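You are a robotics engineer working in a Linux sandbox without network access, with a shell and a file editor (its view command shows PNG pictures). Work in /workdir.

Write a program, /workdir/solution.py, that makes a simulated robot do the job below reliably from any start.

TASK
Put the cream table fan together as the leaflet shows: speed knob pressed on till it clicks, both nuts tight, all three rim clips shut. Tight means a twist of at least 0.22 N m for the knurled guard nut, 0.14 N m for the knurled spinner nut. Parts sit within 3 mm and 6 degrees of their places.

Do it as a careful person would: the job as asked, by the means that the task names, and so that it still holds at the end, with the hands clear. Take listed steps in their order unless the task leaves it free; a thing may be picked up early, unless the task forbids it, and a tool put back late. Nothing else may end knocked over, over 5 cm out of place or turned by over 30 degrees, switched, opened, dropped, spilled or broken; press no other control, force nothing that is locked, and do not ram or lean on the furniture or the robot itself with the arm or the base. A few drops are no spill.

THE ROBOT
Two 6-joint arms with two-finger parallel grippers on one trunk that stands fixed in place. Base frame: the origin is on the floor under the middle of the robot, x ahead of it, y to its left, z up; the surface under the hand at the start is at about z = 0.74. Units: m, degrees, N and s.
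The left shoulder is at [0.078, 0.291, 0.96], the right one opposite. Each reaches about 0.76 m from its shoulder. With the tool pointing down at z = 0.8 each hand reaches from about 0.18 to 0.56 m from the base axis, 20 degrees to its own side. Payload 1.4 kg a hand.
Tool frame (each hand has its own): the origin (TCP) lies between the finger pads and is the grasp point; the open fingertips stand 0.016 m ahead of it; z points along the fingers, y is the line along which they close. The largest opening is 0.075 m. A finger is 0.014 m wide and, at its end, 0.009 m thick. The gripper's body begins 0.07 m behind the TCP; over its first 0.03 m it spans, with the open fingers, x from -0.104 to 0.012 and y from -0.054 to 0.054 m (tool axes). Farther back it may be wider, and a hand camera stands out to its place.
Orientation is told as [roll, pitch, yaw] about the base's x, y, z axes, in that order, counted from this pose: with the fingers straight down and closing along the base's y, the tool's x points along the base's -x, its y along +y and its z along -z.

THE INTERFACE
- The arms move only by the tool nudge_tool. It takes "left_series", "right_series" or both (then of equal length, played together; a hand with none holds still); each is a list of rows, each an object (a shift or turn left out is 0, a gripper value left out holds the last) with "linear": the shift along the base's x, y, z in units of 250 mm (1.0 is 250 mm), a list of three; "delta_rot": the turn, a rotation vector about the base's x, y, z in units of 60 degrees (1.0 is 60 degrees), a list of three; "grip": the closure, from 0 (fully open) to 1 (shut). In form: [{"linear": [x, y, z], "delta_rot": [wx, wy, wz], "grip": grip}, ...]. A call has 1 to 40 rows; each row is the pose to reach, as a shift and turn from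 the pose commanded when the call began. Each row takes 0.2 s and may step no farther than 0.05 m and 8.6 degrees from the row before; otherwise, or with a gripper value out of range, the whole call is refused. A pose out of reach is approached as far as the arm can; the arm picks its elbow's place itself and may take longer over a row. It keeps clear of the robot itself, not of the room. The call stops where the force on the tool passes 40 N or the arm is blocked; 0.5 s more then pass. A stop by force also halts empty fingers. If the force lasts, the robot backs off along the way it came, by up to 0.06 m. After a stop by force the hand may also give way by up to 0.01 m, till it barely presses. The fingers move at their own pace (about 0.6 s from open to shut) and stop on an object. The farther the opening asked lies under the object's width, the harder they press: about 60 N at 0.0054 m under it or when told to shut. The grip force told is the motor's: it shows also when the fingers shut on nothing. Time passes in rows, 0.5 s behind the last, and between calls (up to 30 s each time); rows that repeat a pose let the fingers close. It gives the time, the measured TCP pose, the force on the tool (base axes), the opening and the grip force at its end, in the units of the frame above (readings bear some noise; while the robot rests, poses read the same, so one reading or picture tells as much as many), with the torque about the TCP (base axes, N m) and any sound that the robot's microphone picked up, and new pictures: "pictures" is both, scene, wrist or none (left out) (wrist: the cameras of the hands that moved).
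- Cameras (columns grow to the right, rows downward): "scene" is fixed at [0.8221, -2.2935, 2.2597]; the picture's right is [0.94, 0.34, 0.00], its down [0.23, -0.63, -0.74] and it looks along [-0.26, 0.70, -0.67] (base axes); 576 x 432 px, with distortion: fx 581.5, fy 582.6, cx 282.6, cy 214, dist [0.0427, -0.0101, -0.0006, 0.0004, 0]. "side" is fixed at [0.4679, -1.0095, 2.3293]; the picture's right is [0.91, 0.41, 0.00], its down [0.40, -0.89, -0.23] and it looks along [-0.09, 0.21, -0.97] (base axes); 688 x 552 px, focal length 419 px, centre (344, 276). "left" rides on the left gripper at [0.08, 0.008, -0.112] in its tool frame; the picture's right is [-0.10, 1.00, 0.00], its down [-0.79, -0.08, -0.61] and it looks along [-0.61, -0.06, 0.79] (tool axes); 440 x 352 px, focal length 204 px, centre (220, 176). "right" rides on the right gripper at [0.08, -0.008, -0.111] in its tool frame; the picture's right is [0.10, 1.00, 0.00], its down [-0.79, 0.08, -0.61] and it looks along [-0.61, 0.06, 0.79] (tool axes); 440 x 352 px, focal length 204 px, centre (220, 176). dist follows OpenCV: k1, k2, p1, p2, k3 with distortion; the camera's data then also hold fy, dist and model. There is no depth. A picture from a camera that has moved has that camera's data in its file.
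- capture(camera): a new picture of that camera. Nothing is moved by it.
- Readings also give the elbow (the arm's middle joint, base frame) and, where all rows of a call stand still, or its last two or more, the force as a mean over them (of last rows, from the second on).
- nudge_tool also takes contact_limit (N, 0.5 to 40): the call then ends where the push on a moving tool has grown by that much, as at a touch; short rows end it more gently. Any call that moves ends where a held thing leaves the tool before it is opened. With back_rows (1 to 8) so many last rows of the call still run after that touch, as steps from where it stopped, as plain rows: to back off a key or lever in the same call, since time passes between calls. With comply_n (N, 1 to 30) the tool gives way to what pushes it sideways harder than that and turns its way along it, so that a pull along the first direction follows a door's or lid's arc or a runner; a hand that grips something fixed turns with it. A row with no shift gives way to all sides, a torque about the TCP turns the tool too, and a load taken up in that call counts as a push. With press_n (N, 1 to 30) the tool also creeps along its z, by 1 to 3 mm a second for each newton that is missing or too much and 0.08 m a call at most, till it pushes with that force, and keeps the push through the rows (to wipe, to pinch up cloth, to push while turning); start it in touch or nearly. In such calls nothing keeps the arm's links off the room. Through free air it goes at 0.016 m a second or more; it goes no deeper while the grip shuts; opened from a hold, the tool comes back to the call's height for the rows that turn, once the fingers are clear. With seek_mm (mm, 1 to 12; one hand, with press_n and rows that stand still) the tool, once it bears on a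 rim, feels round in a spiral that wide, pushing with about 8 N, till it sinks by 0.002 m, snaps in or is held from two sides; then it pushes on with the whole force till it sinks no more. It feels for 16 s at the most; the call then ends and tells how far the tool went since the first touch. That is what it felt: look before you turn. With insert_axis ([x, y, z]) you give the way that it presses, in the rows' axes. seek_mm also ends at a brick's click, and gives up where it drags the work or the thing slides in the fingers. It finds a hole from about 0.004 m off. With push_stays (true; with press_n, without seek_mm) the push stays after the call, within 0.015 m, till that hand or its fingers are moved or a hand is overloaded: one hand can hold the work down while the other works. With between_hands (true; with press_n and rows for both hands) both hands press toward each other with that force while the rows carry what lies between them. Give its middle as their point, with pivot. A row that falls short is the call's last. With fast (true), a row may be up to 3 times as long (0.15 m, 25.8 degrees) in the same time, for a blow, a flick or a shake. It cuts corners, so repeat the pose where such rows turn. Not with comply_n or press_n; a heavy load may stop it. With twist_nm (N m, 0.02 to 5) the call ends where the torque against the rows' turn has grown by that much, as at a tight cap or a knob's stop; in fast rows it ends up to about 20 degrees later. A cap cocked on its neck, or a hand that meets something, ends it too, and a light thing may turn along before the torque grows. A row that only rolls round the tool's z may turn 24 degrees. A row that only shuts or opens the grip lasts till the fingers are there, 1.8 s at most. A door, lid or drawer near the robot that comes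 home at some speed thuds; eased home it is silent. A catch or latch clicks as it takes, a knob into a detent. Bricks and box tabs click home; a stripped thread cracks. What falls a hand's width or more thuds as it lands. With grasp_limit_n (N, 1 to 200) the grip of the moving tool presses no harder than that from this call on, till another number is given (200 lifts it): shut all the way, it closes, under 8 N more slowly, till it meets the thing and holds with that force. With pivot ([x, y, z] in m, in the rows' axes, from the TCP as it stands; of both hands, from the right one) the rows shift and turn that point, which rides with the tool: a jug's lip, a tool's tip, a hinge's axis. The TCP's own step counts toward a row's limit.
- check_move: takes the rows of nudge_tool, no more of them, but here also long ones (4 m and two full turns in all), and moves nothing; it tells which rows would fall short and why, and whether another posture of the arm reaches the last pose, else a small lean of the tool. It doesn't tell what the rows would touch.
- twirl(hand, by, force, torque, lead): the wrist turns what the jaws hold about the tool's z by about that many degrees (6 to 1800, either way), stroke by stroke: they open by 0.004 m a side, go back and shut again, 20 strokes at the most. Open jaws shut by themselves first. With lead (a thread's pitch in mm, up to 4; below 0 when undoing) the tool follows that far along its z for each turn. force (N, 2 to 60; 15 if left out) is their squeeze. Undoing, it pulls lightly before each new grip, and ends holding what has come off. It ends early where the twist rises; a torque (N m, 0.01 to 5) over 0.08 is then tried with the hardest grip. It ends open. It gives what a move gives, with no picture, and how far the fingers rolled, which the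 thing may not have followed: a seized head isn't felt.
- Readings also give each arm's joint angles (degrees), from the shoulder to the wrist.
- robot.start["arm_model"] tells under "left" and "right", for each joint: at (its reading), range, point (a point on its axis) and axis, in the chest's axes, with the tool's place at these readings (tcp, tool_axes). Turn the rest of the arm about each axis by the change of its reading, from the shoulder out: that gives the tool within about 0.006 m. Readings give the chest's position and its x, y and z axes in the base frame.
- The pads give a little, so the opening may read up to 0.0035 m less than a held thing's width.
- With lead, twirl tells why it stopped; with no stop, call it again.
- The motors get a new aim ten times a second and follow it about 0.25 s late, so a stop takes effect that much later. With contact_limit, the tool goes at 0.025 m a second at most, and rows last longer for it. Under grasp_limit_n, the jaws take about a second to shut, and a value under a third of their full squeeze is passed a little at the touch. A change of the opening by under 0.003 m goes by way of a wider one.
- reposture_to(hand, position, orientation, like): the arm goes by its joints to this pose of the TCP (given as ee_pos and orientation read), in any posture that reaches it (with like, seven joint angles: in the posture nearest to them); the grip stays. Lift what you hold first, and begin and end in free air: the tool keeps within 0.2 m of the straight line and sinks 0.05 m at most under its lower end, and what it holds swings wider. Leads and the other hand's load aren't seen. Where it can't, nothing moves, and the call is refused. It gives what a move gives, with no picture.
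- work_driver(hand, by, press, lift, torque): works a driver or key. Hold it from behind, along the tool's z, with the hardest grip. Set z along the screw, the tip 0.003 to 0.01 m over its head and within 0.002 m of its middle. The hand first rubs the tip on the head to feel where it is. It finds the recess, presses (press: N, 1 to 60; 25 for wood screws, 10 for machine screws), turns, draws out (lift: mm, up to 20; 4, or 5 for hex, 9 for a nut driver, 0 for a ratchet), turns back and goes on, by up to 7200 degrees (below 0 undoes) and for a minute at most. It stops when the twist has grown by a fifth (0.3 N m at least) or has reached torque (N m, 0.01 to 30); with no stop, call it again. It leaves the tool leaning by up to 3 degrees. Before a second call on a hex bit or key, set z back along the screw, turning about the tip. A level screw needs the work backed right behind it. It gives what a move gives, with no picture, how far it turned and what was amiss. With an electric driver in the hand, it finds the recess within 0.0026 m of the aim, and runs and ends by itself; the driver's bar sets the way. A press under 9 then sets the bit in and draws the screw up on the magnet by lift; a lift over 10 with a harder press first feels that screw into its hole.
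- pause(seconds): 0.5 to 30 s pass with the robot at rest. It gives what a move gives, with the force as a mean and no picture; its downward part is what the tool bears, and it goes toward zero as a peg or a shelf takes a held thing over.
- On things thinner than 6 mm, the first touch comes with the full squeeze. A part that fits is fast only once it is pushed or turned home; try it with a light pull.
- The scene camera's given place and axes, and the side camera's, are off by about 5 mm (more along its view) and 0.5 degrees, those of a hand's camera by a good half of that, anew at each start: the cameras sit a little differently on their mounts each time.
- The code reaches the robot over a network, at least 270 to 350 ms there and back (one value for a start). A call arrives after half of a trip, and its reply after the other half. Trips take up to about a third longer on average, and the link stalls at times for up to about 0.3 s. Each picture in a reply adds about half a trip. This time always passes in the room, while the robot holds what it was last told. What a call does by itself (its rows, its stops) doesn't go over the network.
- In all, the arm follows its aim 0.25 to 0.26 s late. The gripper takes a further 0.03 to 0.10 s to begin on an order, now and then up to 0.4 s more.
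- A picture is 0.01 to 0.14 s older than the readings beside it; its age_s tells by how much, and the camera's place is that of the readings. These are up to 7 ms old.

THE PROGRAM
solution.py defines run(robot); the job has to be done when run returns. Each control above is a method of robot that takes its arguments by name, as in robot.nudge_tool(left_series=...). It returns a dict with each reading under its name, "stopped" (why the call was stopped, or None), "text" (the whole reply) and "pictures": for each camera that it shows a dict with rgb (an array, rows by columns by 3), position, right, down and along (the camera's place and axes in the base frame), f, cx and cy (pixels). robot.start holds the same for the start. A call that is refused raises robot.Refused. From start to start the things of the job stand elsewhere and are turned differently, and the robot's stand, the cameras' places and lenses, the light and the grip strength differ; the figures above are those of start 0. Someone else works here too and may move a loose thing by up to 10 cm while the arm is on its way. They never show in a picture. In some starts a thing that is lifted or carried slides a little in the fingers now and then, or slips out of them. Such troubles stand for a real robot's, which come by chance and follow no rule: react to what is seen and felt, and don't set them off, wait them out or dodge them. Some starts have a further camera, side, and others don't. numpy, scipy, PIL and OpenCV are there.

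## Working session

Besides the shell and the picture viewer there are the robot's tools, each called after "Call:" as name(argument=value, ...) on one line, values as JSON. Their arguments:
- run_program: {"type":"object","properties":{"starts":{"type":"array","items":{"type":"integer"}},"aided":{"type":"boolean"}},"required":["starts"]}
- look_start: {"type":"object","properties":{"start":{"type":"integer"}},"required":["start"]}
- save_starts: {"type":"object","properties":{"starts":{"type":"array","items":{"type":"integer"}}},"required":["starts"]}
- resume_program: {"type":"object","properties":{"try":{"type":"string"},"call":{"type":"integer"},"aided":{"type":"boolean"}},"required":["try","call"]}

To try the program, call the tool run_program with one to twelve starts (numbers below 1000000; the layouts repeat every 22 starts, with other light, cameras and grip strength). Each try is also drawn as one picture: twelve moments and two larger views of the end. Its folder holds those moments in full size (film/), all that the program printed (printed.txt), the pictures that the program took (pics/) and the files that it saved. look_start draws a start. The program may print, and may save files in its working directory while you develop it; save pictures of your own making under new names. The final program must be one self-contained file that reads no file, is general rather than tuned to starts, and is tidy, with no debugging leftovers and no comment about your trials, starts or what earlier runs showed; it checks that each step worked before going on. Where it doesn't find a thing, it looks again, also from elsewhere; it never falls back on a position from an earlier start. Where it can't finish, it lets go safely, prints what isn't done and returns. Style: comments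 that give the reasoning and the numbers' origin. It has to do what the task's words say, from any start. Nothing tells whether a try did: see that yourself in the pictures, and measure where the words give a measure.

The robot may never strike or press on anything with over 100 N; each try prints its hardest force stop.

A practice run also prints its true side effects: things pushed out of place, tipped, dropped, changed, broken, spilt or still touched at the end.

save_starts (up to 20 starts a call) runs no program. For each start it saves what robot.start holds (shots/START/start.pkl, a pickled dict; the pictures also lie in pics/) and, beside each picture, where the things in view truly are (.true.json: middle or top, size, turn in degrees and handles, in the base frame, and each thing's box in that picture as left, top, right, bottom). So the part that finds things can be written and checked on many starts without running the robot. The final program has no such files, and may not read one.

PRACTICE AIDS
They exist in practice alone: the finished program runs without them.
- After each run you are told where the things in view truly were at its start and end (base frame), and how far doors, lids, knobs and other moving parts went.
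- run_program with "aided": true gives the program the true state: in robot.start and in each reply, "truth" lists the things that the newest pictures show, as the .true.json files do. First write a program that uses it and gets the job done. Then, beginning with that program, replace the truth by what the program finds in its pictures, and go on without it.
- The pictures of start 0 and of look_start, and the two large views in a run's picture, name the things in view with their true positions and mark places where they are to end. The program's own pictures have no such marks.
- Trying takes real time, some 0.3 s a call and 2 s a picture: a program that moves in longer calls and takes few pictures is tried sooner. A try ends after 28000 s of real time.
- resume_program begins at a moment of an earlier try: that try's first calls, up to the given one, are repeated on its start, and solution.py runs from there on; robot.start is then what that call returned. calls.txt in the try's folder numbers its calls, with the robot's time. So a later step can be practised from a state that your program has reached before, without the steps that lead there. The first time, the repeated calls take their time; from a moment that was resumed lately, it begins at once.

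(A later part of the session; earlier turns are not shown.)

Call:
run_program(starts=[190,191,192,193,194,195,196,197,198,199,200,202], aided=true)

```text
start 190: the program ran to its end; ended at 288 s after 118 calls; force stops 0; side effects: none; picture: runs/041_start190/film.png
truly, at the start (base frame, m): cream table fan middle [0.421, -0.08, 0.841], turned -47.0 degrees; rear guard middle [0.554, -0.196, 0.757], turned -47.0 degrees; blue propeller middle [0.691, -0.051, 0.753], turned 5.0 degrees; front guard middle [0.294, 0.073, 0.768], turned -48.0 degrees; speed knob middle [0.533, 0.03, 0.749], turned 38.0 degrees; knurled guard nut middle [0.538, 0.122, 0.747], turned -60.0 degrees; knurled spinner nut middle [0.454, 0.156, 0.749], turned -84.0 degrees; right rim clip middle [0.316, -0.028, 0.748], turned to 110.0 degrees (shut 0.0, open 110.0); red plug middle [0.175, 0.398, 0.746], turned -45.0 degrees; yellow plug middle [0.203, 0.37, 0.746], turned -45.0 degrees; red plug middle [0.147, 0.427, 0.746], turned -45.0 degrees; yellow plug middle [0.232, 0.342, 0.746], turned -45.0 degrees; red plug middle [0.26, 0.314, 0.746], turned -45.0 degrees; red plug middle [0.288, 0.285, 0.746], turned -45.0 degrees; yellow test lead middle [0.124, 0.263, 0.742]; left rim clip middle [0.196, 0.105, 0.748], turned to 110.0 degrees (shut 0.0, open 110.0)
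truly, at the end (base frame, m): cream table fan middle [0.421, -0.08, 0.841], turned -47.0 degrees; rear guard middle [0.554, -0.196, 0.757], turned -47.0 degrees; blue propeller middle [0.691, -0.051, 0.753], turned 5.0 degrees; front guard middle [0.294, 0.073, 0.768], turned -48.0 degrees; speed knob middle [0.543, -0.044, 0.749], turned 60.0 degrees; knurled guard nut middle [0.538, 0.122, 0.747], turned -60.0 degrees; knurled spinner nut middle [0.454, 0.156, 0.749], turned -84.0 degrees; red test lead middle [0.181, 0.207, 0.742]; left rim clip middle [0.196, 0.105, 0.748], turned to 110.0 degrees (shut 0.0, open 110.0)
truly, parts that move: right rim clip turns from 0 (shut) to 110 (open) degrees: 110 at the start, 110 to 110 on the way, 110 at the end; left rim clip turns from 0 (shut) to 110 (open) degrees: 110 at the start, 110 to 110 on the way, 110 at the end; back rim clip turns from 0 (shut) to 110 (open) degrees: 110 at the start, 110 to 110 on the way, 110 at the end
{'speed knob': 2, 'spinner nut': 2}
fit_knob: the speed knob has slipped out of the fingers
fit_knob: no hand can carry the speed knob to the fan
fit_knob: no hand can carry the speed knob to the fan
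fit_knob: no hand can carry the speed knob to the fan
fit_knob: no hand can carry the speed knob to the fan
fit_knob: no hand can carry the speed knob to the fan
fit_knob: no hand can carry the speed knob to the fan
Giving up: no hand can carry the speed knob to the fan. Not done: the speed knob, the rear guard, the guard nut, the propeller, the spinner nut, the front guard, the rim clips.
calls 118 clock 267.5 real 355 cpu 60

start 191: the program ran to its end; ended at 989 s after 442 calls; force stops 0; side effects: none; picture: runs/041_start191/film.png
truly, at the start (base frame, m): cream table fan middle [0.453, -0.055, 0.841], turned -40.0 degrees; rear guard middle [0.553, -0.207, 0.757], turned -44.0 degrees; blue propeller middle [0.691, -0.051, 0.753], turned 5.0 degrees; front guard middle [0.287, 0.096, 0.768], turned -57.0 degrees; speed knob middle [0.516, 0.126, 0.749], turned 110.0 degrees; knurled guard nut middle [0.485, 0.306, 0.747], turned -97.0 degrees; knurled spinner nut middle [0.475, 0.206, 0.749], turned 122.0 degrees; red plug middle [0.175, 0.398, 0.746], turned -45.0 degrees; yellow plug middle [0.203, 0.37, 0.746], turned -45.0 degrees; red plug middle [0.147, 0.427, 0.746], turned -45.0 degrees; yellow plug middle [0.232, 0.342, 0.746], turned -45.0 degrees; red plug middle [0.26, 0.314, 0.746], turned -45.0 degrees; red plug middle [0.288, 0.285, 0.746], turned -45.0 degrees; yellow test lead middle [0.124, 0.263, 0.742]; red test lead middle [0.181, 0.207, 0.742]; left rim clip middle [0.195, 0.144, 0.748], turned to 110.0 degrees (shut 0.0, open 110.0)
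truly, at the end (base frame, m): cream table fan middle [0.453, -0.055, 0.841], turned -40.0 degrees; rear guard middle [0.662, 0.015, 0.769], turned -100.0 degrees; blue propeller middle [0.715, -0.031, 0.753], turned -16.0 degrees; front guard middle [0.287, 0.096, 0.768], turned -57.0 degrees; speed knob middle [0.409, -0.106, 0.773], turned 145.0 degrees; knurled guard nut middle [0.485, 0.306, 0.747], turned -97.0 degrees; knurled spinner nut middle [0.475, 0.206, 0.749], turned 122.0 degrees; yellow plug middle [0.232, 0.342, 0.746], turned -45.0 degrees; red plug middle [0.288, 0.285, 0.746], turned -45.0 degrees; red test lead middle [0.181, 0.207, 0.742]; yellow test lead middle [0.124, 0.263, 0.742]; back rim clip middle [0.374, 0.152, 0.748], turned to 110.0 degrees (shut 0.0, open 110.0)
truly, parts that move: left rim clip turns from 0 (shut) to 110 (open) degrees: 110 at the start, 110 to 110 on the way, 110 at the end; back rim clip turns from 0 (shut) to 110 (open) degrees: 110 at the start, 110 to 110 on the way, 110 at the end; right rim clip turns from 0 (shut) to 110 (open) degrees: 110 at the start, 110 to 110 on the way, 110 at the end
{'speed knob': 1, 'rear guard': 1, 'propeller': 1, 'front guard': 1}
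fit_knob: the speed knob has slipped out of the fingers
fit_rear_guard: the rear guard has shifted in the fingers
fit_rear_guard: the rear guard is not where it was
fit_rear_guard: the rear guard is not to be seen
ended early: lost
calls 442 clock 958.7 real 864 cpu 185

start 192: the program ran to its end; ended at 285 s after 132 calls; force stops 0; side effects: none; picture: runs/041_start192/film.png
truly, at the start (base frame, m): cream table fan middle [0.441, -0.065, 0.841], turned -43.0 degrees; rear guard middle [0.583, -0.234, 0.757], turned -41.0 degrees; blue propeller middle [0.691, -0.051, 0.753], turned 5.0 degrees; front guard middle [0.327, 0.102, 0.768], turned -45.0 degrees; speed knob middle [0.501, 0.115, 0.749], turned -78.0 degrees; knurled guard nut middle [0.517, 0.192, 0.747], turned 154.0 degrees; knurled spinner nut middle [0.549, 0.044, 0.749], turned -79.0 degrees; left rim clip middle [0.227, 0.129, 0.748], turned to 110.0 degrees (shut 0.0, open 110.0); back rim clip middle [0.4, 0.175, 0.748], turned to 110.0 degrees (shut 0.0, open 110.0); red plug middle [0.288, 0.285, 0.746], turned -45.0 degrees; red test lead middle [0.181, 0.207, 0.742]; right rim clip middle [0.354, 0.002, 0.748], turned to 110.0 degrees (shut 0.0, open 110.0); red plug middle [0.26, 0.314, 0.746], turned -45.0 degrees; yellow plug middle [0.232, 0.342, 0.746], turned -45.0 degrees
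truly, at the end (base frame, m): cream table fan middle [0.441, -0.065, 0.841], turned -43.0 degrees; rear guard middle [0.583, -0.234, 0.757], turned -41.0 degrees; blue propeller middle [0.691, -0.051, 0.753], turned 5.0 degrees; front guard middle [0.327, 0.102, 0.768], turned -45.0 degrees; speed knob middle [0.338, 0.313, 0.753], turned -165.0 degrees; knurled guard nut middle [0.517, 0.192, 0.747], turned 154.0 degrees; knurled spinner nut middle [0.549, 0.044, 0.749], turned -79.0 degrees; yellow plug middle [0.232, 0.342, 0.746], turned -45.0 degrees; red plug middle [0.26, 0.314, 0.746], turned -45.0 degrees; yellow plug middle [0.203, 0.37, 0.746], turned -45.0 degrees; red plug middle [0.288, 0.285, 0.746], turned -45.0 degrees; yellow test lead middle [0.124, 0.263, 0.742]; red test lead middle [0.181, 0.207, 0.742]; back rim clip middle [0.4, 0.175, 0.748], turned to 110.0 degrees (shut 0.0, open 110.0); red test lead middle [0.068, 0.32, 0.742]; left rim clip middle [0.227, 0.129, 0.748], turned to 110.0 degrees (shut 0.0, open 110.0)
truly, parts that move: left rim clip turns from 0 (shut) to 110 (open) degrees: 110 at the start, 110 to 110 on the way, 110 at the end; back rim clip turns from 0 (shut) to 110 (open) degrees: 110 at the start, 110 to 110 on the way, 110 at the end; right rim clip turns from 0 (shut) to 110 (open) degrees: 110 at the start, 110 to 110 on the way, 110 at the end
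{'speed knob': 1, 'guard nut': 2, 'spinner nut': 1}
fit_knob: the speed knob has slipped out of the fingers
fit_knob: no hand can turn the speed knob upright
fit_knob: no hand can turn the speed knob upright
fit_knob: no hand can turn the speed knob upright
fit_knob: no hand can turn the speed knob upright
fit_knob: no hand can turn the speed knob upright
fit_knob: no hand can turn the speed knob upright
Giving up: no hand can turn the speed knob upright. Not done: the speed knob, the rear guard, the guard nut, the propeller, the spinner nut, the front guard, the rim clips.
calls 132 clock 278.2 real 360 cpu 47

start 193: the program ran to its end; ended at 289 s after 129 calls; force stops 0; side effects: none; picture: runs/041_start193/film.png
truly, at the start (base frame, m): cream table fan middle [0.523, -0.164, 0.841], turned -47.0 degrees; rear guard middle [0.674, -0.29, 0.757], turned -44.0 degrees; blue propeller middle [0.673, -0.026, 0.753], turned -47.0 degrees; front guard middle [0.403, 0.017, 0.768], turned -36.0 degrees; speed knob middle [0.431, 0.192, 0.749], turned -147.0 degrees; knurled guard nut middle [0.51, 0.181, 0.747], turned 150.0 degrees; knurled spinner nut middle [0.593, 0.075, 0.749], turned 173.0 degrees; black plug middle [0.189, 0.384, 0.746], turned -45.0 degrees; red plug middle [0.217, 0.356, 0.746], turned -45.0 degrees; black plug middle [0.161, 0.413, 0.746], turned -45.0 degrees; red plug middle [0.246, 0.328, 0.746], turned -45.0 degrees; red plug middle [0.133, 0.441, 0.746], turned -45.0 degrees; yellow plug middle [0.274, 0.299, 0.746], turned -45.0 degrees; red plug middle [0.104, 0.469, 0.746], turned -45.0 degrees; right rim clip middle [0.445, -0.077, 0.748], turned to 110.0 degrees (shut 0.0, open 110.0); yellow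 plug middle [0.302, 0.271, 0.746], turned -45.0 degrees
truly, at the end (base frame, m): cream table fan middle [0.523, -0.164, 0.841], turned -47.0 degrees; rear guard middle [0.674, -0.29, 0.757], turned -44.0 degrees; blue propeller middle [0.673, -0.026, 0.753], turned -47.0 degrees; front guard middle [0.403, 0.017, 0.768], turned -36.0 degrees; speed knob middle [0.569, -0.245, 0.749], turned -164.0 degrees; knurled guard nut middle [0.51, 0.181, 0.747], turned 150.0 degrees; knurled spinner nut middle [0.593, 0.075, 0.749], turned 173.0 degrees; red plug middle [0.246, 0.328, 0.746], turned -45.0 degrees; red plug middle [0.217, 0.356, 0.746], turned -45.0 degrees; yellow plug middle [0.274, 0.299, 0.746], turned -45.0 degrees; black plug middle [0.189, 0.384, 0.746], turned -45.0 degrees; yellow plug middle [0.302, 0.271, 0.746], turned -45.0 degrees; black plug middle [0.161, 0.413, 0.746], turned -45.0 degrees; red plug middle [0.331, 0.243, 0.746], turned -45.0 degrees; red plug middle [0.133, 0.441, 0.746], turned -45.0 degrees; red plug middle [0.359, 0.214, 0.746], turned -45.0 degrees
truly, parts that move: right rim clip turns from 0 (shut) to 110 (open) degrees: 110 at the start, 110 to 110 on the way, 110 at the end; left rim clip turns from 0 (shut) to 110 (open) degrees: 110 at the start, 110 to 110 on the way, 110 at the end; back rim clip turns from 0 (shut) to 110 (open) degrees: 110 at the start, 110 to 110 on the way, 110 at the end
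{'speed knob': 1, 'rear guard': 0, 'propeller': 1, 'front guard': 1}
fit_knob: the speed knob has slipped out of the fingers
fit_knob: no hand can carry the speed knob to the fan
fit_knob: no hand can carry the speed knob to the fan
fit_knob: no hand can carry the speed knob to the fan
fit_knob: no hand can carry the speed knob to the fan
fit_knob: no hand can carry the speed knob to the fan
fit_knob: no hand can carry the speed knob to the fan
Giving up: no hand can carry the speed knob to the fan. Not done: the speed knob, the rear guard, the guard nut, the propeller, the spinner nut, the front guard, the rim clips.
calls 129 clock 277.6 real 357 cpu 52

start 194: the program ran to its end; ended at 1682 s after 715 calls; force stops 0; side effects: none; picture: runs/041_start194/film.png
truly, at the start (base frame, m): cream table fan middle [0.514, -0.169, 0.841], turned -41.0 degrees; rear guard middle [0.653, -0.283, 0.757], turned -45.0 degrees; blue propeller middle [0.762, -0.122, 0.753], turned 5.0 degrees; front guard middle [0.379, -0.024, 0.768], turned -39.0 degrees; speed knob middle [0.612, 0.017, 0.749], turned 176.0 degrees; knurled guard nut middle [0.534, 0.145, 0.747], turned 175.0 degrees; knurled spinner nut middle [0.532, 0.036, 0.749], turned 40.0 degrees; red test lead middle [0.252, 0.136, 0.742]; left rim clip middle [0.276, -0.007, 0.748], turned to 110.0 degrees (shut 0.0, open 110.0); yellow test lead middle [0.195, 0.193, 0.742]; red plug middle [0.359, 0.214, 0.746], turned -45.0 degrees; red plug middle [0.331, 0.243, 0.746], turned -45.0 degrees; back rim clip middle [0.444, 0.057, 0.748], turned to 110.0 degrees (shut 0.0, open 110.0); yellow plug middle [0.302, 0.271, 0.746], turned -45.0 degrees; red test lead middle [0.139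, 0.249, 0.742]; yellow plug middle [0.274, 0.299, 0.746], turned -45.0 degrees
truly, at the end (base frame, m): cream table fan middle [0.514, -0.168, 0.841], turned -41.0 degrees; rear guard middle [0.533, -0.145, 0.907], turned -40.0 degrees; blue propeller middle [0.539, -0.146, 0.922], turned 37.0 degrees; front guard middle [0.379, -0.024, 0.768], turned -39.0 degrees; speed knob middle [0.469, -0.22, 0.773], turned -156.0 degrees; knurled guard nut middle [0.534, -0.146, 0.899], turned -160.0 degrees; knurled spinner nut middle [0.516, -0.087, 0.906], turned 48.0 degrees; yellow plug middle [0.274, 0.299, 0.746], turned -45.0 degrees; red plug middle [0.331, 0.243, 0.746], turned -45.0 degrees; red plug middle [0.359, 0.214, 0.746], turned -45.0 degrees; red test lead middle [0.139, 0.249, 0.742]; yellow test lead middle [0.195, 0.193, 0.742]; red test lead middle [0.252, 0.136, 0.742]; right rim clip middle [0.416, -0.12, 0.748], turned to 110.0 degrees (shut 0.0, open 110.0); yellow test lead middle [-0.031, 0.419, 0.742]
truly, parts that move: left rim clip turns from 0 (shut) to 110 (open) degrees: 110 at the start, 110 to 110 on the way, 110 at the end; back rim clip turns from 0 (shut) to 110 (open) degrees: 110 at the start, 95.5 to 110 on the way, 95.5 at the end; right rim clip turns from 0 (shut) to 110 (open) degrees: 110 at the start, 110 to 110 on the way, 110 at the end
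{'speed knob': 1, 'guard nut': 2, 'spinner nut': 1}
fit_knob: the speed knob is not where it was
fit_knob: the speed knob has slipped out of the fingers
fit_guard_nut: the guard nut has slipped out of the fingers
fit_propeller: the propeller does not go on
fit_spinner: the spinner nut has slipped out of the fingers
fit_spinner: no hand can turn the spinner nut upright
fit_spinner: no hand can turn the spinner nut upright
fit_spinner: no hand can turn the spinner nut upright
fit_spinner: no hand can turn the spinner nut upright
fit_spinner: no hand can turn the spinner nut upright
fit_spinner: no hand can turn the spinner nut upright
Giving up: no hand can turn the spinner nut upright. Not done: the spinner nut, the front guard, the rim clips.
calls 715 clock 1672.3 real 1372 cpu 118

start 195: the program ran to its end; ended at 293 s after 126 calls; force stops 0; side effects: none; picture: runs/041_start195/film.png
truly, at the start (base frame, m): cream table fan middle [0.442, -0.075, 0.841], turned -53.0 degrees; rear guard middle [0.57, -0.223, 0.757], turned -45.0 degrees; blue propeller middle [0.641, 0.001, 0.753], turned 44.0 degrees; front guard middle [0.288, 0.078, 0.768], turned -49.0 degrees; speed knob middle [0.477, 0.2, 0.749], turned 117.0 degrees; knurled guard nut middle [0.515, 0.156, 0.747], turned 38.0 degrees; knurled spinner nut middle [0.414, 0.173, 0.749], turned -78.0 degrees; red plug middle [0.175, 0.398, 0.746], turned -45.0 degrees; red plug middle [0.147, 0.427, 0.746], turned -45.0 degrees; yellow plug middle [0.203, 0.37, 0.746], turned -45.0 degrees; black plug middle [0.119, 0.455, 0.746], turned -45.0 degrees; yellow plug middle [0.232, 0.342, 0.746], turned -45.0 degrees; black plug middle [0.09, 0.483, 0.746], turned -45.0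 degrees; red plug middle [0.26, 0.314, 0.746], turned -45.0 degrees; red plug middle [0.062, 0.512, 0.746], turned -45.0 degrees; red plug middle [0.288, 0.285, 0.746], turned -45.0 degrees
truly, at the end (base frame, m): cream table fan middle [0.442, -0.075, 0.841], turned -53.0 degrees; rear guard middle [0.57, -0.223, 0.757], turned -45.0 degrees; blue propeller middle [0.641, 0.001, 0.753], turned 44.0 degrees; front guard middle [0.288, 0.078, 0.768], turned -49.0 degrees; speed knob middle [0.362, -0.047, 0.753], turned 163.0 degrees; knurled guard nut middle [0.515, 0.156, 0.747], turned 38.0 degrees; knurled spinner nut middle [0.414, 0.173, 0.749], turned -78.0 degrees; red plug middle [0.26, 0.314, 0.746], turned -45.0 degrees; yellow plug middle [0.232, 0.342, 0.746], turned -45.0 degrees; red plug middle [0.288, 0.285, 0.746], turned -45.0 degrees; yellow plug middle [0.203, 0.37, 0.746], turned -45.0 degrees; black plug middle [0.119, 0.455, 0.746], turned -45.0 degrees; red test lead middle [0.181, 0.207, 0.742]; yellow test lead middle [0.124, 0.263, 0.742]; black plug middle [0.09, 0.483, 0.746], turned -45.0 degrees; back rim clip middle [0.366, 0.145, 0.748], turned to 110.0 degrees (shut 0.0, open 110.0)
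truly, parts that move: back rim clip turns from 0 (shut) to 110 (open) degrees: 110 at the start, 110 to 110 on the way, 110 at the end; left rim clip turns from 0 (shut) to 110 (open) degrees: 110 at the start, 110 to 110 on the way, 110 at the end; right rim clip turns from 0 (shut) to 110 (open) degrees: 110 at the start, 106.8 to 110 on the way, 106.8 at the end
{'speed knob': 1, 'rear guard': 1, 'propeller': 1, 'front guard': 1}
fit_knob: the speed knob has slipped out of the fingers
fit_knob: no hand can turn the speed knob upright
fit_knob: no hand can turn the speed knob upright
fit_knob: no hand can turn the speed knob upright
fit_knob: no hand can turn the speed knob upright
fit_knob: no hand can turn the speed knob upright
fit_knob: no hand can turn the speed knob upright
Giving up: no hand can turn the speed knob upright. Not done: the speed knob, the rear guard, the guard nut, the propeller, the spinner nut, the front guard, the rim clips.
calls 126 clock 283.9 real 351 cpu 50

start 196: the program ran to its end; ended at 731 s after 329 calls; force stops 0; side effects: tf knob on the floor; picture: runs/041_start196/film.png
truly, at the start (base frame, m): cream table fan middle [0.484, -0.139, 0.841], turned -39.0 degrees; rear guard middle [0.61, -0.28, 0.757], turned -139.0 degrees; blue propeller middle [0.727, -0.087, 0.753], turned 5.0 degrees; front guard middle [0.376, 0.093, 0.768], turned -45.0 degrees; speed knob middle [0.492, 0.198, 0.749], turned -55.0 degrees; knurled guard nut middle [0.64, 0.049, 0.747], turned -178.0 degrees; knurled spinner nut middle [0.532, 0.018, 0.749], turned -76.0 degrees; red plug middle [0.182, 0.391, 0.746], turned -45.0 degrees; red plug middle [0.21, 0.363, 0.746], turned -45.0 degrees; yellow plug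 middle [0.239, 0.335, 0.746], turned -45.0 degrees; yellow plug middle [0.267, 0.306, 0.746], turned -45.0 degrees; red plug middle [0.097, 0.476, 0.746], turned -45.0 degrees; red plug middle [0.295, 0.278, 0.746], turned -45.0 degrees; red plug middle [0.069, 0.504, 0.746], turned -45.0 degrees; red plug middle [0.324, 0.25, 0.746], turned -45.0 degrees; yellow plug middle [0.041, 0.533, 0.746], turned -45.0 degrees
truly, at the end (base frame, m): cream table fan middle [0.484, -0.139, 0.841], turned -39.0 degrees; rear guard middle [0.61, -0.28, 0.757], turned -139.0 degrees; blue propeller middle [0.727, -0.087, 0.753], turned 5.0 degrees; front guard middle [0.376, 0.093, 0.768], turned -45.0 degrees; speed knob middle [0.314, -0.3, 0.009], turned -177.0 degrees; knurled guard nut middle [0.64, 0.049, 0.747], turned -178.0 degrees; knurled spinner nut middle [0.532, 0.018, 0.749], turned -76.0 degrees; red plug middle [0.295, 0.278, 0.746], turned -45.0 degrees; red plug middle [0.324, 0.25, 0.746], turned -45.0 degrees; red plug middle [0.097, 0.476, 0.746], turned -45.0 degrees; yellow test lead middle [0.16, 0.228, 0.742]; red test lead middle [0.217, 0.171, 0.742]; red plug middle [0.069, 0.504, 0.746], turned -45.0 degrees; left rim clip middle [0.276, 0.119, 0.748], turned to 110.0 degrees (shut 0.0, open 110.0); yellow plug middle [0.041, 0.533, 0.746], turned -45.0 degrees; red test lead middle [-0.009, 0.398, 0.742]
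truly, parts that move: left rim clip turns from 0 (shut) to 110 (open) degrees: 110 at the start, 110 to 110 on the way, 110 at the end; back rim clip turns from 0 (shut) to 110 (open) degrees: 110 at the start, 110 to 110 on the way, 110 at the end; right rim clip turns from 0 (shut) to 110 (open) degrees: 110 at the start, 110 to 110 on the way, 110 at the end
{'speed knob': 2, 'spinner nut': 2}
fit_knob: the speed knob has slipped out of the fingers
fit_knob: the speed knob has slipped out of the fingers
fit_knob: the speed knob is not where it was
fit_knob: the speed knob is not to be seen
fit_knob: no hand can turn the speed knob upright
fit_knob: no hand can turn the speed knob upright
fit_knob: no hand can turn the speed knob upright
Giving up: no hand can turn the speed knob upright. Not done: the speed knob, the rear guard, the guard nut, the propeller, the spinner nut, the front guard, the rim clips.
calls 329 clock 723.1 real 681 cpu 105

start 197: the program ran to its end; ended at 927 s after 382 calls; force stops 0; side effects: none; picture: runs/041_start197/film.png
truly, at the start (base frame, m): cream table fan middle [0.506, -0.032, 0.841], turned 138.0 degrees; rear guard middle [0.583, -0.212, 0.757], turned -45.0 degrees; blue propeller middle [0.731, -0.108, 0.753], turned 43.0 degrees; front guard middle [0.304, 0.08, 0.768], turned -36.0 degrees; speed knob middle [0.423, 0.303, 0.749], turned 68.0 degrees; knurled guard nut middle [0.508, 0.162, 0.747], turned -115.0 degrees; knurled spinner nut middle [0.43, 0.214, 0.749], turned 138.0 degrees; back rim clip middle [0.365, 0.163, 0.748], turned to 110.0 degrees (shut 0.0, open 110.0); red plug middle [0.288, 0.285, 0.746], turned -45.0 degrees; left rim clip middle [0.201, 0.09, 0.748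], turned to 110.0 degrees (shut 0.0, open 110.0); red test lead middle [0.181, 0.207, 0.742]; red plug middle [0.26, 0.314, 0.746], turned -45.0 degrees; yellow plug middle [0.232, 0.342, 0.746], turned -45.0 degrees; right rim clip middle [0.346, -0.015, 0.748], turned to 110.0 degrees (shut 0.0, open 110.0); yellow test lead middle [0.124, 0.263, 0.742]; yellow plug middle [0.203, 0.37, 0.746], turned -45.0 degrees
truly, at the end (base frame, m): cream table fan middle [0.506, -0.032, 0.841], turned 138.0 degrees; rear guard middle [0.583, -0.212, 0.757], turned -45.0 degrees; blue propeller middle [0.731, -0.108, 0.753], turned 43.0 degrees; front guard middle [0.304, 0.08, 0.768], turned -36.0 degrees; speed knob middle [0.522, 0.063, 0.749], turned 157.0 degrees; knurled guard nut middle [0.508, 0.162, 0.747], turned -115.0 degrees; knurled spinner nut middle [0.43, 0.214, 0.749], turned 138.0 degrees; yellow test lead middle [0.124, 0.263, 0.742]; red test lead middle [0.181, 0.207, 0.742]
truly, parts that move: back rim clip turns from 0 (shut) to 110 (open) degrees: 110 at the start, 110 to 110 on the way, 110 at the end; left rim clip turns from 0 (shut) to 110 (open) degrees: 110 at the start, 110 to 110 on the way, 110 at the end; right rim clip turns from 0 (shut) to 110 (open) degrees: 110 at the start, 110 to 110 on the way, 110 at the end
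{'speed knob': 1, 'guard nut': 2, 'spinner nut': 1}
fit_knob: the speed knob has slipped out of the fingers
fit_knob: the speed knob is not where it was
fit_knob: the speed knob does not go on
fit_knob: the speed knob is not where it was
fit_knob: the left hand was stopped in row 7 (left hand): the arm was blocked (hand on something outside); the commanded pose is now the measured one
fit_knob: the speed knob does not click
fit_knob: the left hand was stopped in row 8 (left hand): the arm was blocked (hand on something outside); the commanded pose is now the measured one
Giving up: the left hand was stopped in row 8 (left hand): the arm was blocked (hand on something outside); the commanded pose is now the measured one. Not done: the speed knob, the rear guard, the guard nut, the propeller, the spinner nut, the front guard, the rim clips.
calls 382 clock 927.0 real 789 cpu 122

start 198: the program ran to its end; ended at 2178 s after 847 calls; force stops 0; side effects: none; picture: runs/041_start198/film.png
truly, at the start (base frame, m): cream table fan middle [0.427, -0.075, 0.841], turned -42.0 degrees; rear guard middle [0.579, -0.272, 0.757], turned 65.0 degrees; blue propeller middle [0.656, -0.028, 0.753], turned -130.0 degrees; front guard middle [0.278, 0.076, 0.768], turned -47.0 degrees; speed knob middle [0.425, 0.197, 0.749], turned 43.0 degrees; knurled guard nut middle [0.489, 0.157, 0.747], turned 158.0 degrees; knurled spinner nut middle [0.571, 0.14, 0.749], turned -159.0 degrees; right rim clip middle [0.302, -0.025, 0.748], turned to 110.0 degrees (shut 0.0, open 110.0); red plug middle [0.175, 0.398, 0.746], turned -45.0 degrees; yellow plug middle [0.203, 0.37, 0.746], turned -45.0 degrees; red plug middle [0.147, 0.427, 0.746], turned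 -45.0 degrees; yellow plug middle [0.232, 0.342, 0.746], turned -45.0 degrees; red plug middle [0.26, 0.314, 0.746], turned -45.0 degrees; red plug middle [0.288, 0.285, 0.746], turned -45.0 degrees; left rim clip middle [0.179, 0.105, 0.748], turned to 110.0 degrees (shut 0.0, open 110.0); yellow test lead middle [0.124, 0.263, 0.742]
truly, at the end (base frame, m): cream table fan middle [0.428, -0.075, 0.841], turned -43.0 degrees; rear guard middle [0.448, -0.053, 0.907], turned 138.0 degrees; blue propeller middle [0.445, -0.049, 0.922], turned 171.0 degrees; front guard middle [0.254, 0.215, 0.768], turned 88.0 degrees; speed knob middle [0.381, -0.125, 0.773], turned 179.0 degrees; knurled guard nut middle [0.448, -0.053, 0.899], turned 75.0 degrees; knurled spinner nut middle [0.448, -0.053, 0.945], turned -156.0 degrees; right rim clip middle [0.205, 0.307, 0.791], turned to 85.9 degrees (shut 0.0, open 110.0); yellow plug middle [0.231, 0.343, 0.746], turned -55.0 degrees; red plug middle [0.26, 0.314, 0.746], turned -47.0 degrees; back rim clip middle [0.357, 0.212, 0.788], turned to 107.3 degrees (shut 0.0, open 110.0); yellow plug middle [0.203, 0.37, 0.746], turned -45.0 degrees; red plug middle [0.288, 0.285, 0.746], turned -49.0 degrees; red plug middle [0.175, 0.398, 0.746], turned -45.0 degrees; red plug middle [0.147, 0.427, 0.746], turned -45.0 degrees; red test lead middle [0.181, 0.208, 0.742]
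truly, parts that move: right rim clip turns from 0 (shut) to 110 (open) degrees: 110 at the start, 85.9 to 110 on the way, 85.9 at the end; left rim clip turns from 0 (shut) to 110 (open) degrees: 110 at the start, 106.3 to 110 on the way, 106.3 at the end; back rim clip turns from 0 (shut) to 110 (open) degrees: 110 at the start, 107.3 to 110 on the way, 107.3 at the end
{'speed knob': 1, 'rear guard': 0, 'propeller': 1, 'front guard': 1}
fit_knob: the speed knob has slipped out of the fingers
fit_knob: the speed knob does not go on
fit_propeller: the propeller has slipped out of the fingers
fit_front_guard: the front guard has slipped out of the fingers
fit_front_guard: the front guard is not to be seen
ended early: lost
calls 847 clock 2147.7 real 2064 cpu 220

start 199: the program ran to its end; ended at 297 s after 127 calls; force stops 0; side effects: none; picture: runs/041_start199/film.png
truly, at the start (base frame, m): cream table fan middle [0.429, -0.07, 0.841], turned -42.0 degrees; rear guard middle [0.563, -0.206, 0.757], turned -38.0 degrees; blue propeller middle [0.67, -0.01, 0.753], turned 39.0 degrees; front guard middle [0.289, 0.08, 0.768], turned -35.0 degrees; speed knob middle [0.462, 0.11, 0.749], turned 54.0 degrees; knurled guard nut middle [0.514, 0.054, 0.747], turned 136.0 degrees; knurled spinner nut middle [0.354, 0.254, 0.749], turned -148.0 degrees; back rim clip middle [0.349, 0.164, 0.748], turned to 110.0 degrees (shut 0.0, open 110.0); red plug middle [0.288, 0.285, 0.746], turned -45.0 degrees; red test lead middle [0.181, 0.207, 0.742]; left rim clip middle [0.186, 0.09, 0.748], turned to 110.0 degrees (shut 0.0, open 110.0); red plug middle [0.26, 0.314, 0.746], turned -45.0 degrees; right rim clip middle [0.332, -0.014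, 0.748], turned to 110.0 degrees (shut 0.0, open 110.0); yellow plug middle [0.232, 0.342, 0.746], turned -45.0 degrees; yellow test lead middle [0.124, 0.263, 0.742]; red plug middle [0.175, 0.398, 0.746], turned -45.0 degrees
truly, at the end (base frame, m): cream table fan middle [0.429, -0.07, 0.841], turned -42.0 degrees; rear guard middle [0.563, -0.206, 0.757], turned -38.0 degrees; blue propeller middle [0.67, -0.01, 0.753], turned 39.0 degrees; front guard middle [0.289, 0.08, 0.768], turned -35.0 degrees; speed knob middle [0.357, -0.079, 0.753], turned 66.0 degrees; knurled guard nut middle [0.514, 0.054, 0.747], turned 136.0 degrees; knurled spinner nut middle [0.354, 0.254, 0.749], turned -148.0 degrees; red plug middle [0.288, 0.285, 0.746], turned -45.0 degrees; red plug middle [0.175, 0.398, 0.746], turned -45.0 degrees; yellow test lead middle [0.124, 0.263, 0.742]; red test lead middle [0.181, 0.207, 0.742]; left rim clip middle [0.186, 0.09, 0.748], turned to 110.0 degrees (shut 0.0, open 110.0)
truly, parts that move: back rim clip turns from 0 (shut) to 110 (open) degrees: 110 at the start, 110 to 110 on the way, 110 at the end; left rim clip turns from 0 (shut) to 110 (open) degrees: 110 at the start, 110 to 110 on the way, 110 at the end; right rim clip turns from 0 (shut) to 110 (open) degrees: 110 at the start, 110 to 110 on the way, 110 at the end
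{'speed knob': 1, 'rear guard': 1, 'propeller': 1, 'front guard': 1}
fit_knob: the speed knob has slipped out of the fingers
fit_knob: no hand can turn the speed knob upright
fit_knob: no hand can turn the speed knob upright
fit_knob: no hand can turn the speed knob upright
fit_knob: no hand can turn the speed knob upright
fit_knob: no hand can turn the speed knob upright
fit_knob: no hand can turn the speed knob upright
Giving up: no hand can turn the speed knob upright. Not done: the speed knob, the rear guard, the guard nut, the propeller, the spinner nut, the front guard, the rim clips.
calls 127 clock 287.9 real 364 cpu 54

start 200: the program ran to its end; ended at 2301 s after 878 calls; force stops 0; side effects: none; picture: runs/041_start200/film.png
truly, at the start (base frame, m): cream table fan middle [0.427, -0.084, 0.841], turned -41.0 degrees; rear guard middle [0.559, -0.216, 0.757], turned -48.0 degrees; blue propeller middle [0.691, -0.051, 0.753], turned 5.0 degrees; front guard middle [0.316, 0.116, 0.768], turned -52.0 degrees; speed knob middle [0.438, 0.188, 0.749], turned 30.0 degrees; knurled guard nut middle [0.406, 0.256, 0.747], turned -21.0 degrees; knurled spinner nut middle [0.576, 0.068, 0.749], turned -144.0 degrees; left rim clip middle [0.22, 0.154, 0.748], turned to 110.0 degrees (shut 0.0, open 110.0); back rim clip middle [0.397, 0.18, 0.748], turned to 110.0 degrees (shut 0.0, open 110.0); red plug middle [0.288, 0.285, 0.746], turned -45.0 degrees; red test lead middle [0.181, 0.207, 0.742]; right rim clip middle [0.331, 0.014, 0.748], turned to 110.0 degrees (shut 0.0, open 110.0); red plug middle [0.26, 0.314, 0.746], turned -45.0 degrees; yellow plug middle [0.232, 0.342, 0.746], turned -45.0 degrees; yellow test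 lead middle [0.124, 0.263, 0.742]; yellow plug middle [0.203, 0.37, 0.746], turned -45.0 degrees
truly, at the end (base frame, m): cream table fan middle [0.427, -0.083, 0.841], turned -41.0 degrees; rear guard middle [0.447, -0.06, 0.907], turned -40.0 degrees; blue propeller middle [0.452, -0.06, 0.922], turned 47.0 degrees; front guard middle [0.447, -0.06, 0.949], turned -42.0 degrees; speed knob middle [0.383, -0.134, 0.773], turned -98.0 degrees; knurled guard nut middle [0.447, -0.061, 0.899], turned -121.0 degrees; knurled spinner nut middle [0.447, -0.061, 0.945], turned -36.0 degrees; yellow plug middle [0.203, 0.37, 0.746], turned -45.0 degrees; red plug middle [0.288, 0.285, 0.746], turned -45.0 degrees; red plug middle [0.175, 0.398, 0.746], turned -45.0 degrees; right rim clip middle [0.476, -0.15, 0.919], turned to 0.0 degrees (shut 0.0, open 110.0); red test lead middle [0.181, 0.207, 0.742]; yellow test lead middle [0.124, 0.263, 0.742]; left rim clip middle [0.354, -0.041, 0.919], turned to -0.0 degrees (shut 0.0, open 110.0)
truly, parts that move: left rim clip turns from 0 (shut) to 110 (open) degrees: 110 at the start, -0 to 110 on the way, -0 at the end; back rim clip turns from 0 (shut) to 110 (open) degrees: 110 at the start, -0 to 110 on the way, 0 at the end; right rim clip turns from 0 (shut) to 110 (open) degrees: 110 at the start, -0 to 110 on the way, 0 at the end
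{'speed knob': 1, 'rear guard': 0, 'propeller': 1, 'front guard': 1}
fit_knob: the speed knob is not where it was
fit_knob: the speed knob has slipped out of the fingers
fit_propeller: the propeller has slipped out of the fingers
fit_front_guard: the front guard has slipped out of the fingers
fit_front_guard: the front guard has slipped out of the fingers
The fan is put together.
calls 878 clock 2300.3 real 2069 cpu 180

start 202: the program ran to its end; ended at 497 s after 220 calls; force stops 0; side effects: none; picture: runs/041_start202/film.png
truly, at the start (base frame, m): cream table fan middle [0.444, -0.09, 0.841], turned -54.0 degrees; rear guard middle [0.583, -0.212, 0.757], turned -45.0 degrees; blue propeller middle [0.685, -0.045, 0.753], turned 7.0 degrees; front guard middle [0.267, 0.091, 0.768], turned -52.0 degrees; speed knob middle [0.373, 0.001, 0.749], turned -25.0 degrees; knurled guard nut middle [0.573, 0.13, 0.747], turned 111.0 degrees; knurled spinner nut middle [0.343, 0.239, 0.749], turned -63.0 degrees; back rim clip middle [0.349, 0.154, 0.748], turned to 110.0 degrees (shut 0.0, open 110.0); red plug middle [0.288, 0.285, 0.746], turned -45.0 degrees; red test lead middle [0.181, 0.207, 0.742]; right rim clip middle [0.281, -0.011, 0.748], turned to 110.0 degrees (shut 0.0, open 110.0); red plug middle [0.26, 0.314, 0.746], turned -45.0 degrees; yellow plug middle [0.232, 0.342, 0.746], turned -45.0 degrees; yellow test lead middle [0.124, 0.263, 0.742]; yellow plug middle [0.203, 0.37, 0.746], turned -45.0 degrees
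truly, at the end (base frame, m): cream table fan middle [0.444, -0.09, 0.841], turned -54.0 degrees; rear guard middle [0.583, -0.212, 0.757], turned -45.0 degrees; blue propeller middle [0.685, -0.045, 0.753], turned 7.0 degrees; front guard middle [0.267, 0.092, 0.768], turned -52.0 degrees; speed knob middle [0.311, -0.004, 0.753], turned 45.0 degrees; knurled guard nut middle [0.573, 0.13, 0.747], turned 111.0 degrees; knurled spinner nut middle [0.343, 0.239, 0.749], turned -63.0 degrees; yellow plug middle [0.232, 0.342, 0.746], turned -45.0 degrees; red plug middle [0.26, 0.314, 0.746], turned -45.0 degrees; red plug middle [0.288, 0.285, 0.746], turned -45.0 degrees; yellow test lead middle [0.124, 0.263, 0.742]; red test lead middle [0.181, 0.207, 0.742]; back rim clip middle [0.348, 0.156, 0.748], turned to 110.0 degrees (shut 0.0, open 110.0)
truly, parts that move: back rim clip turns from 0 (shut) to 110 (open) degrees: 110 at the start, 110 to 110 on the way, 110 at the end; right rim clip turns from 0 (shut) to 110 (open) degrees: 110 at the start, 110 to 110 on the way, 110 at the end; left rim clip turns from 0 (shut) to 110 (open) degrees: 110 at the start, 110 to 110 on the way, 110 at the end
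{'speed knob': 1, 'guard nut': 2, 'spinner nut': 1}
fit_knob: the speed knob has slipped out of the fingers
fit_knob: the fingers do not get round the speed knob
fit_knob: no hand can carry the speed knob to the fan
fit_knob: no hand can carry the speed knob to the fan
fit_knob: no hand can carry the speed knob to the fan
fit_knob: no hand can carry the speed knob to the fan
fit_knob: no hand can carry the speed knob to the fan
Giving up: no hand can carry the speed knob to the fan. Not done: the speed knob, the rear guard, the guard nut, the propeller, the spinner nut, the front guard, the rim clips.
calls 220 clock 470.5 real 496 cpu 74
```

```bash
cd /workdir; wc -l src/*.py; ls runs | tail -30; cat dev/mk.py; cat dev/drops.py
```

```text
   325 src/a_base.py
   193 src/b_calib.py
   205 src/c_move.py
   177 src/d_fit.py
    77 src/d_tint.py
    73 src/d_unknown.py
   192 src/e_shapes.py
   217 src/f_plan.py
   279 src/g_find.py
   386 src/h_carry.py
   552 src/i_build.py
  2676 total
038_start169
038_start170
038_start171
038_start173
038_start174
039_start131
040_start176
040_start177
040_start178
040_start179
040_start181
040_start182
040_start183
040_start184
040_start185
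040_start186
040_start188
040_start189
041_start190
041_start191
041_start192
041_start193
041_start194
041_start195
041_start196
041_start197
041_start198
041_start199
041_start200
041_start202
"python3 dev/mk.py [dev|final]: builds dev/core.py, and solution.py with or without tracing"
import glob,sys
def source(): return ''.join(open(f).read() for f in sorted(glob.glob('/workdir/src/*.py')))
if __name__=='__main__':
    open('/workdir/dev/core.py','w').write(source())
    if sys.argv[1:]: open('/workdir/solution.py','w').write(source()+(open('/workdir/dev/trace.py').read() if sys.argv[1]=='dev' else ''))

# ======== practice: let parts fall in mid-carry
_play=Body.play; _rec=Rec.__getattr__
T.drops={}; T.rowgrip=None; T.armed=False
def _dplay(s,arm,p,R,width=None,**o):
    part=s.held(arm)
    if part and T.armed and T.drops.get(part.name) and len(p)>=8 and T.rng.uniform()<(0.85 if len(p)>14 else 0.3):
        T.drops[part.name]-=1; k=int(T.rng.integers(3,len(p)-3)); T.rowgrip=k,max(0,1-(arm.width+0.006)/OPEN); say('DROP',part.name,'row',k,'of',len(p))
        r=_play(s,arm,p[:k+3],R[:k+3]); say('DROPPED at',mm(part.p),r.get('heard')); T.armed=False
        return _play(s,arm,p[k+2:k+3],R[k+2:k+3],0.0) if part is not s.rear else r
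    return _play(s,arm,p,R,width,**o)
Body.play=_dplay
def _drec(s,name):
    f=_rec(s,name)
    def g(**kw):
        if T.rowgrip and name=='nudge_tool':
            k,grip=T.rowgrip; T.rowgrip=None
            for row in (kw.get('left_series') or kw['right_series'])[k:]: row['grip']=grip
        return f(**kw)
    return g
Rec.__getattr__=_drec
_bring=Fitter.bring
def _db(s,*a):
    T.armed=True
    try: return _bring(s,*a)
    finally: T.armed=False
Fitter.bring=_db
_run2=run
def run(robot):
    seed=int(abs(robot.start['pictures']['scene']['position'][0])*1e5); T.rng=np.random.default_rng(seed)
    T.drops=PLAN(T.rng); print(T.drops); _run2(robot)
```

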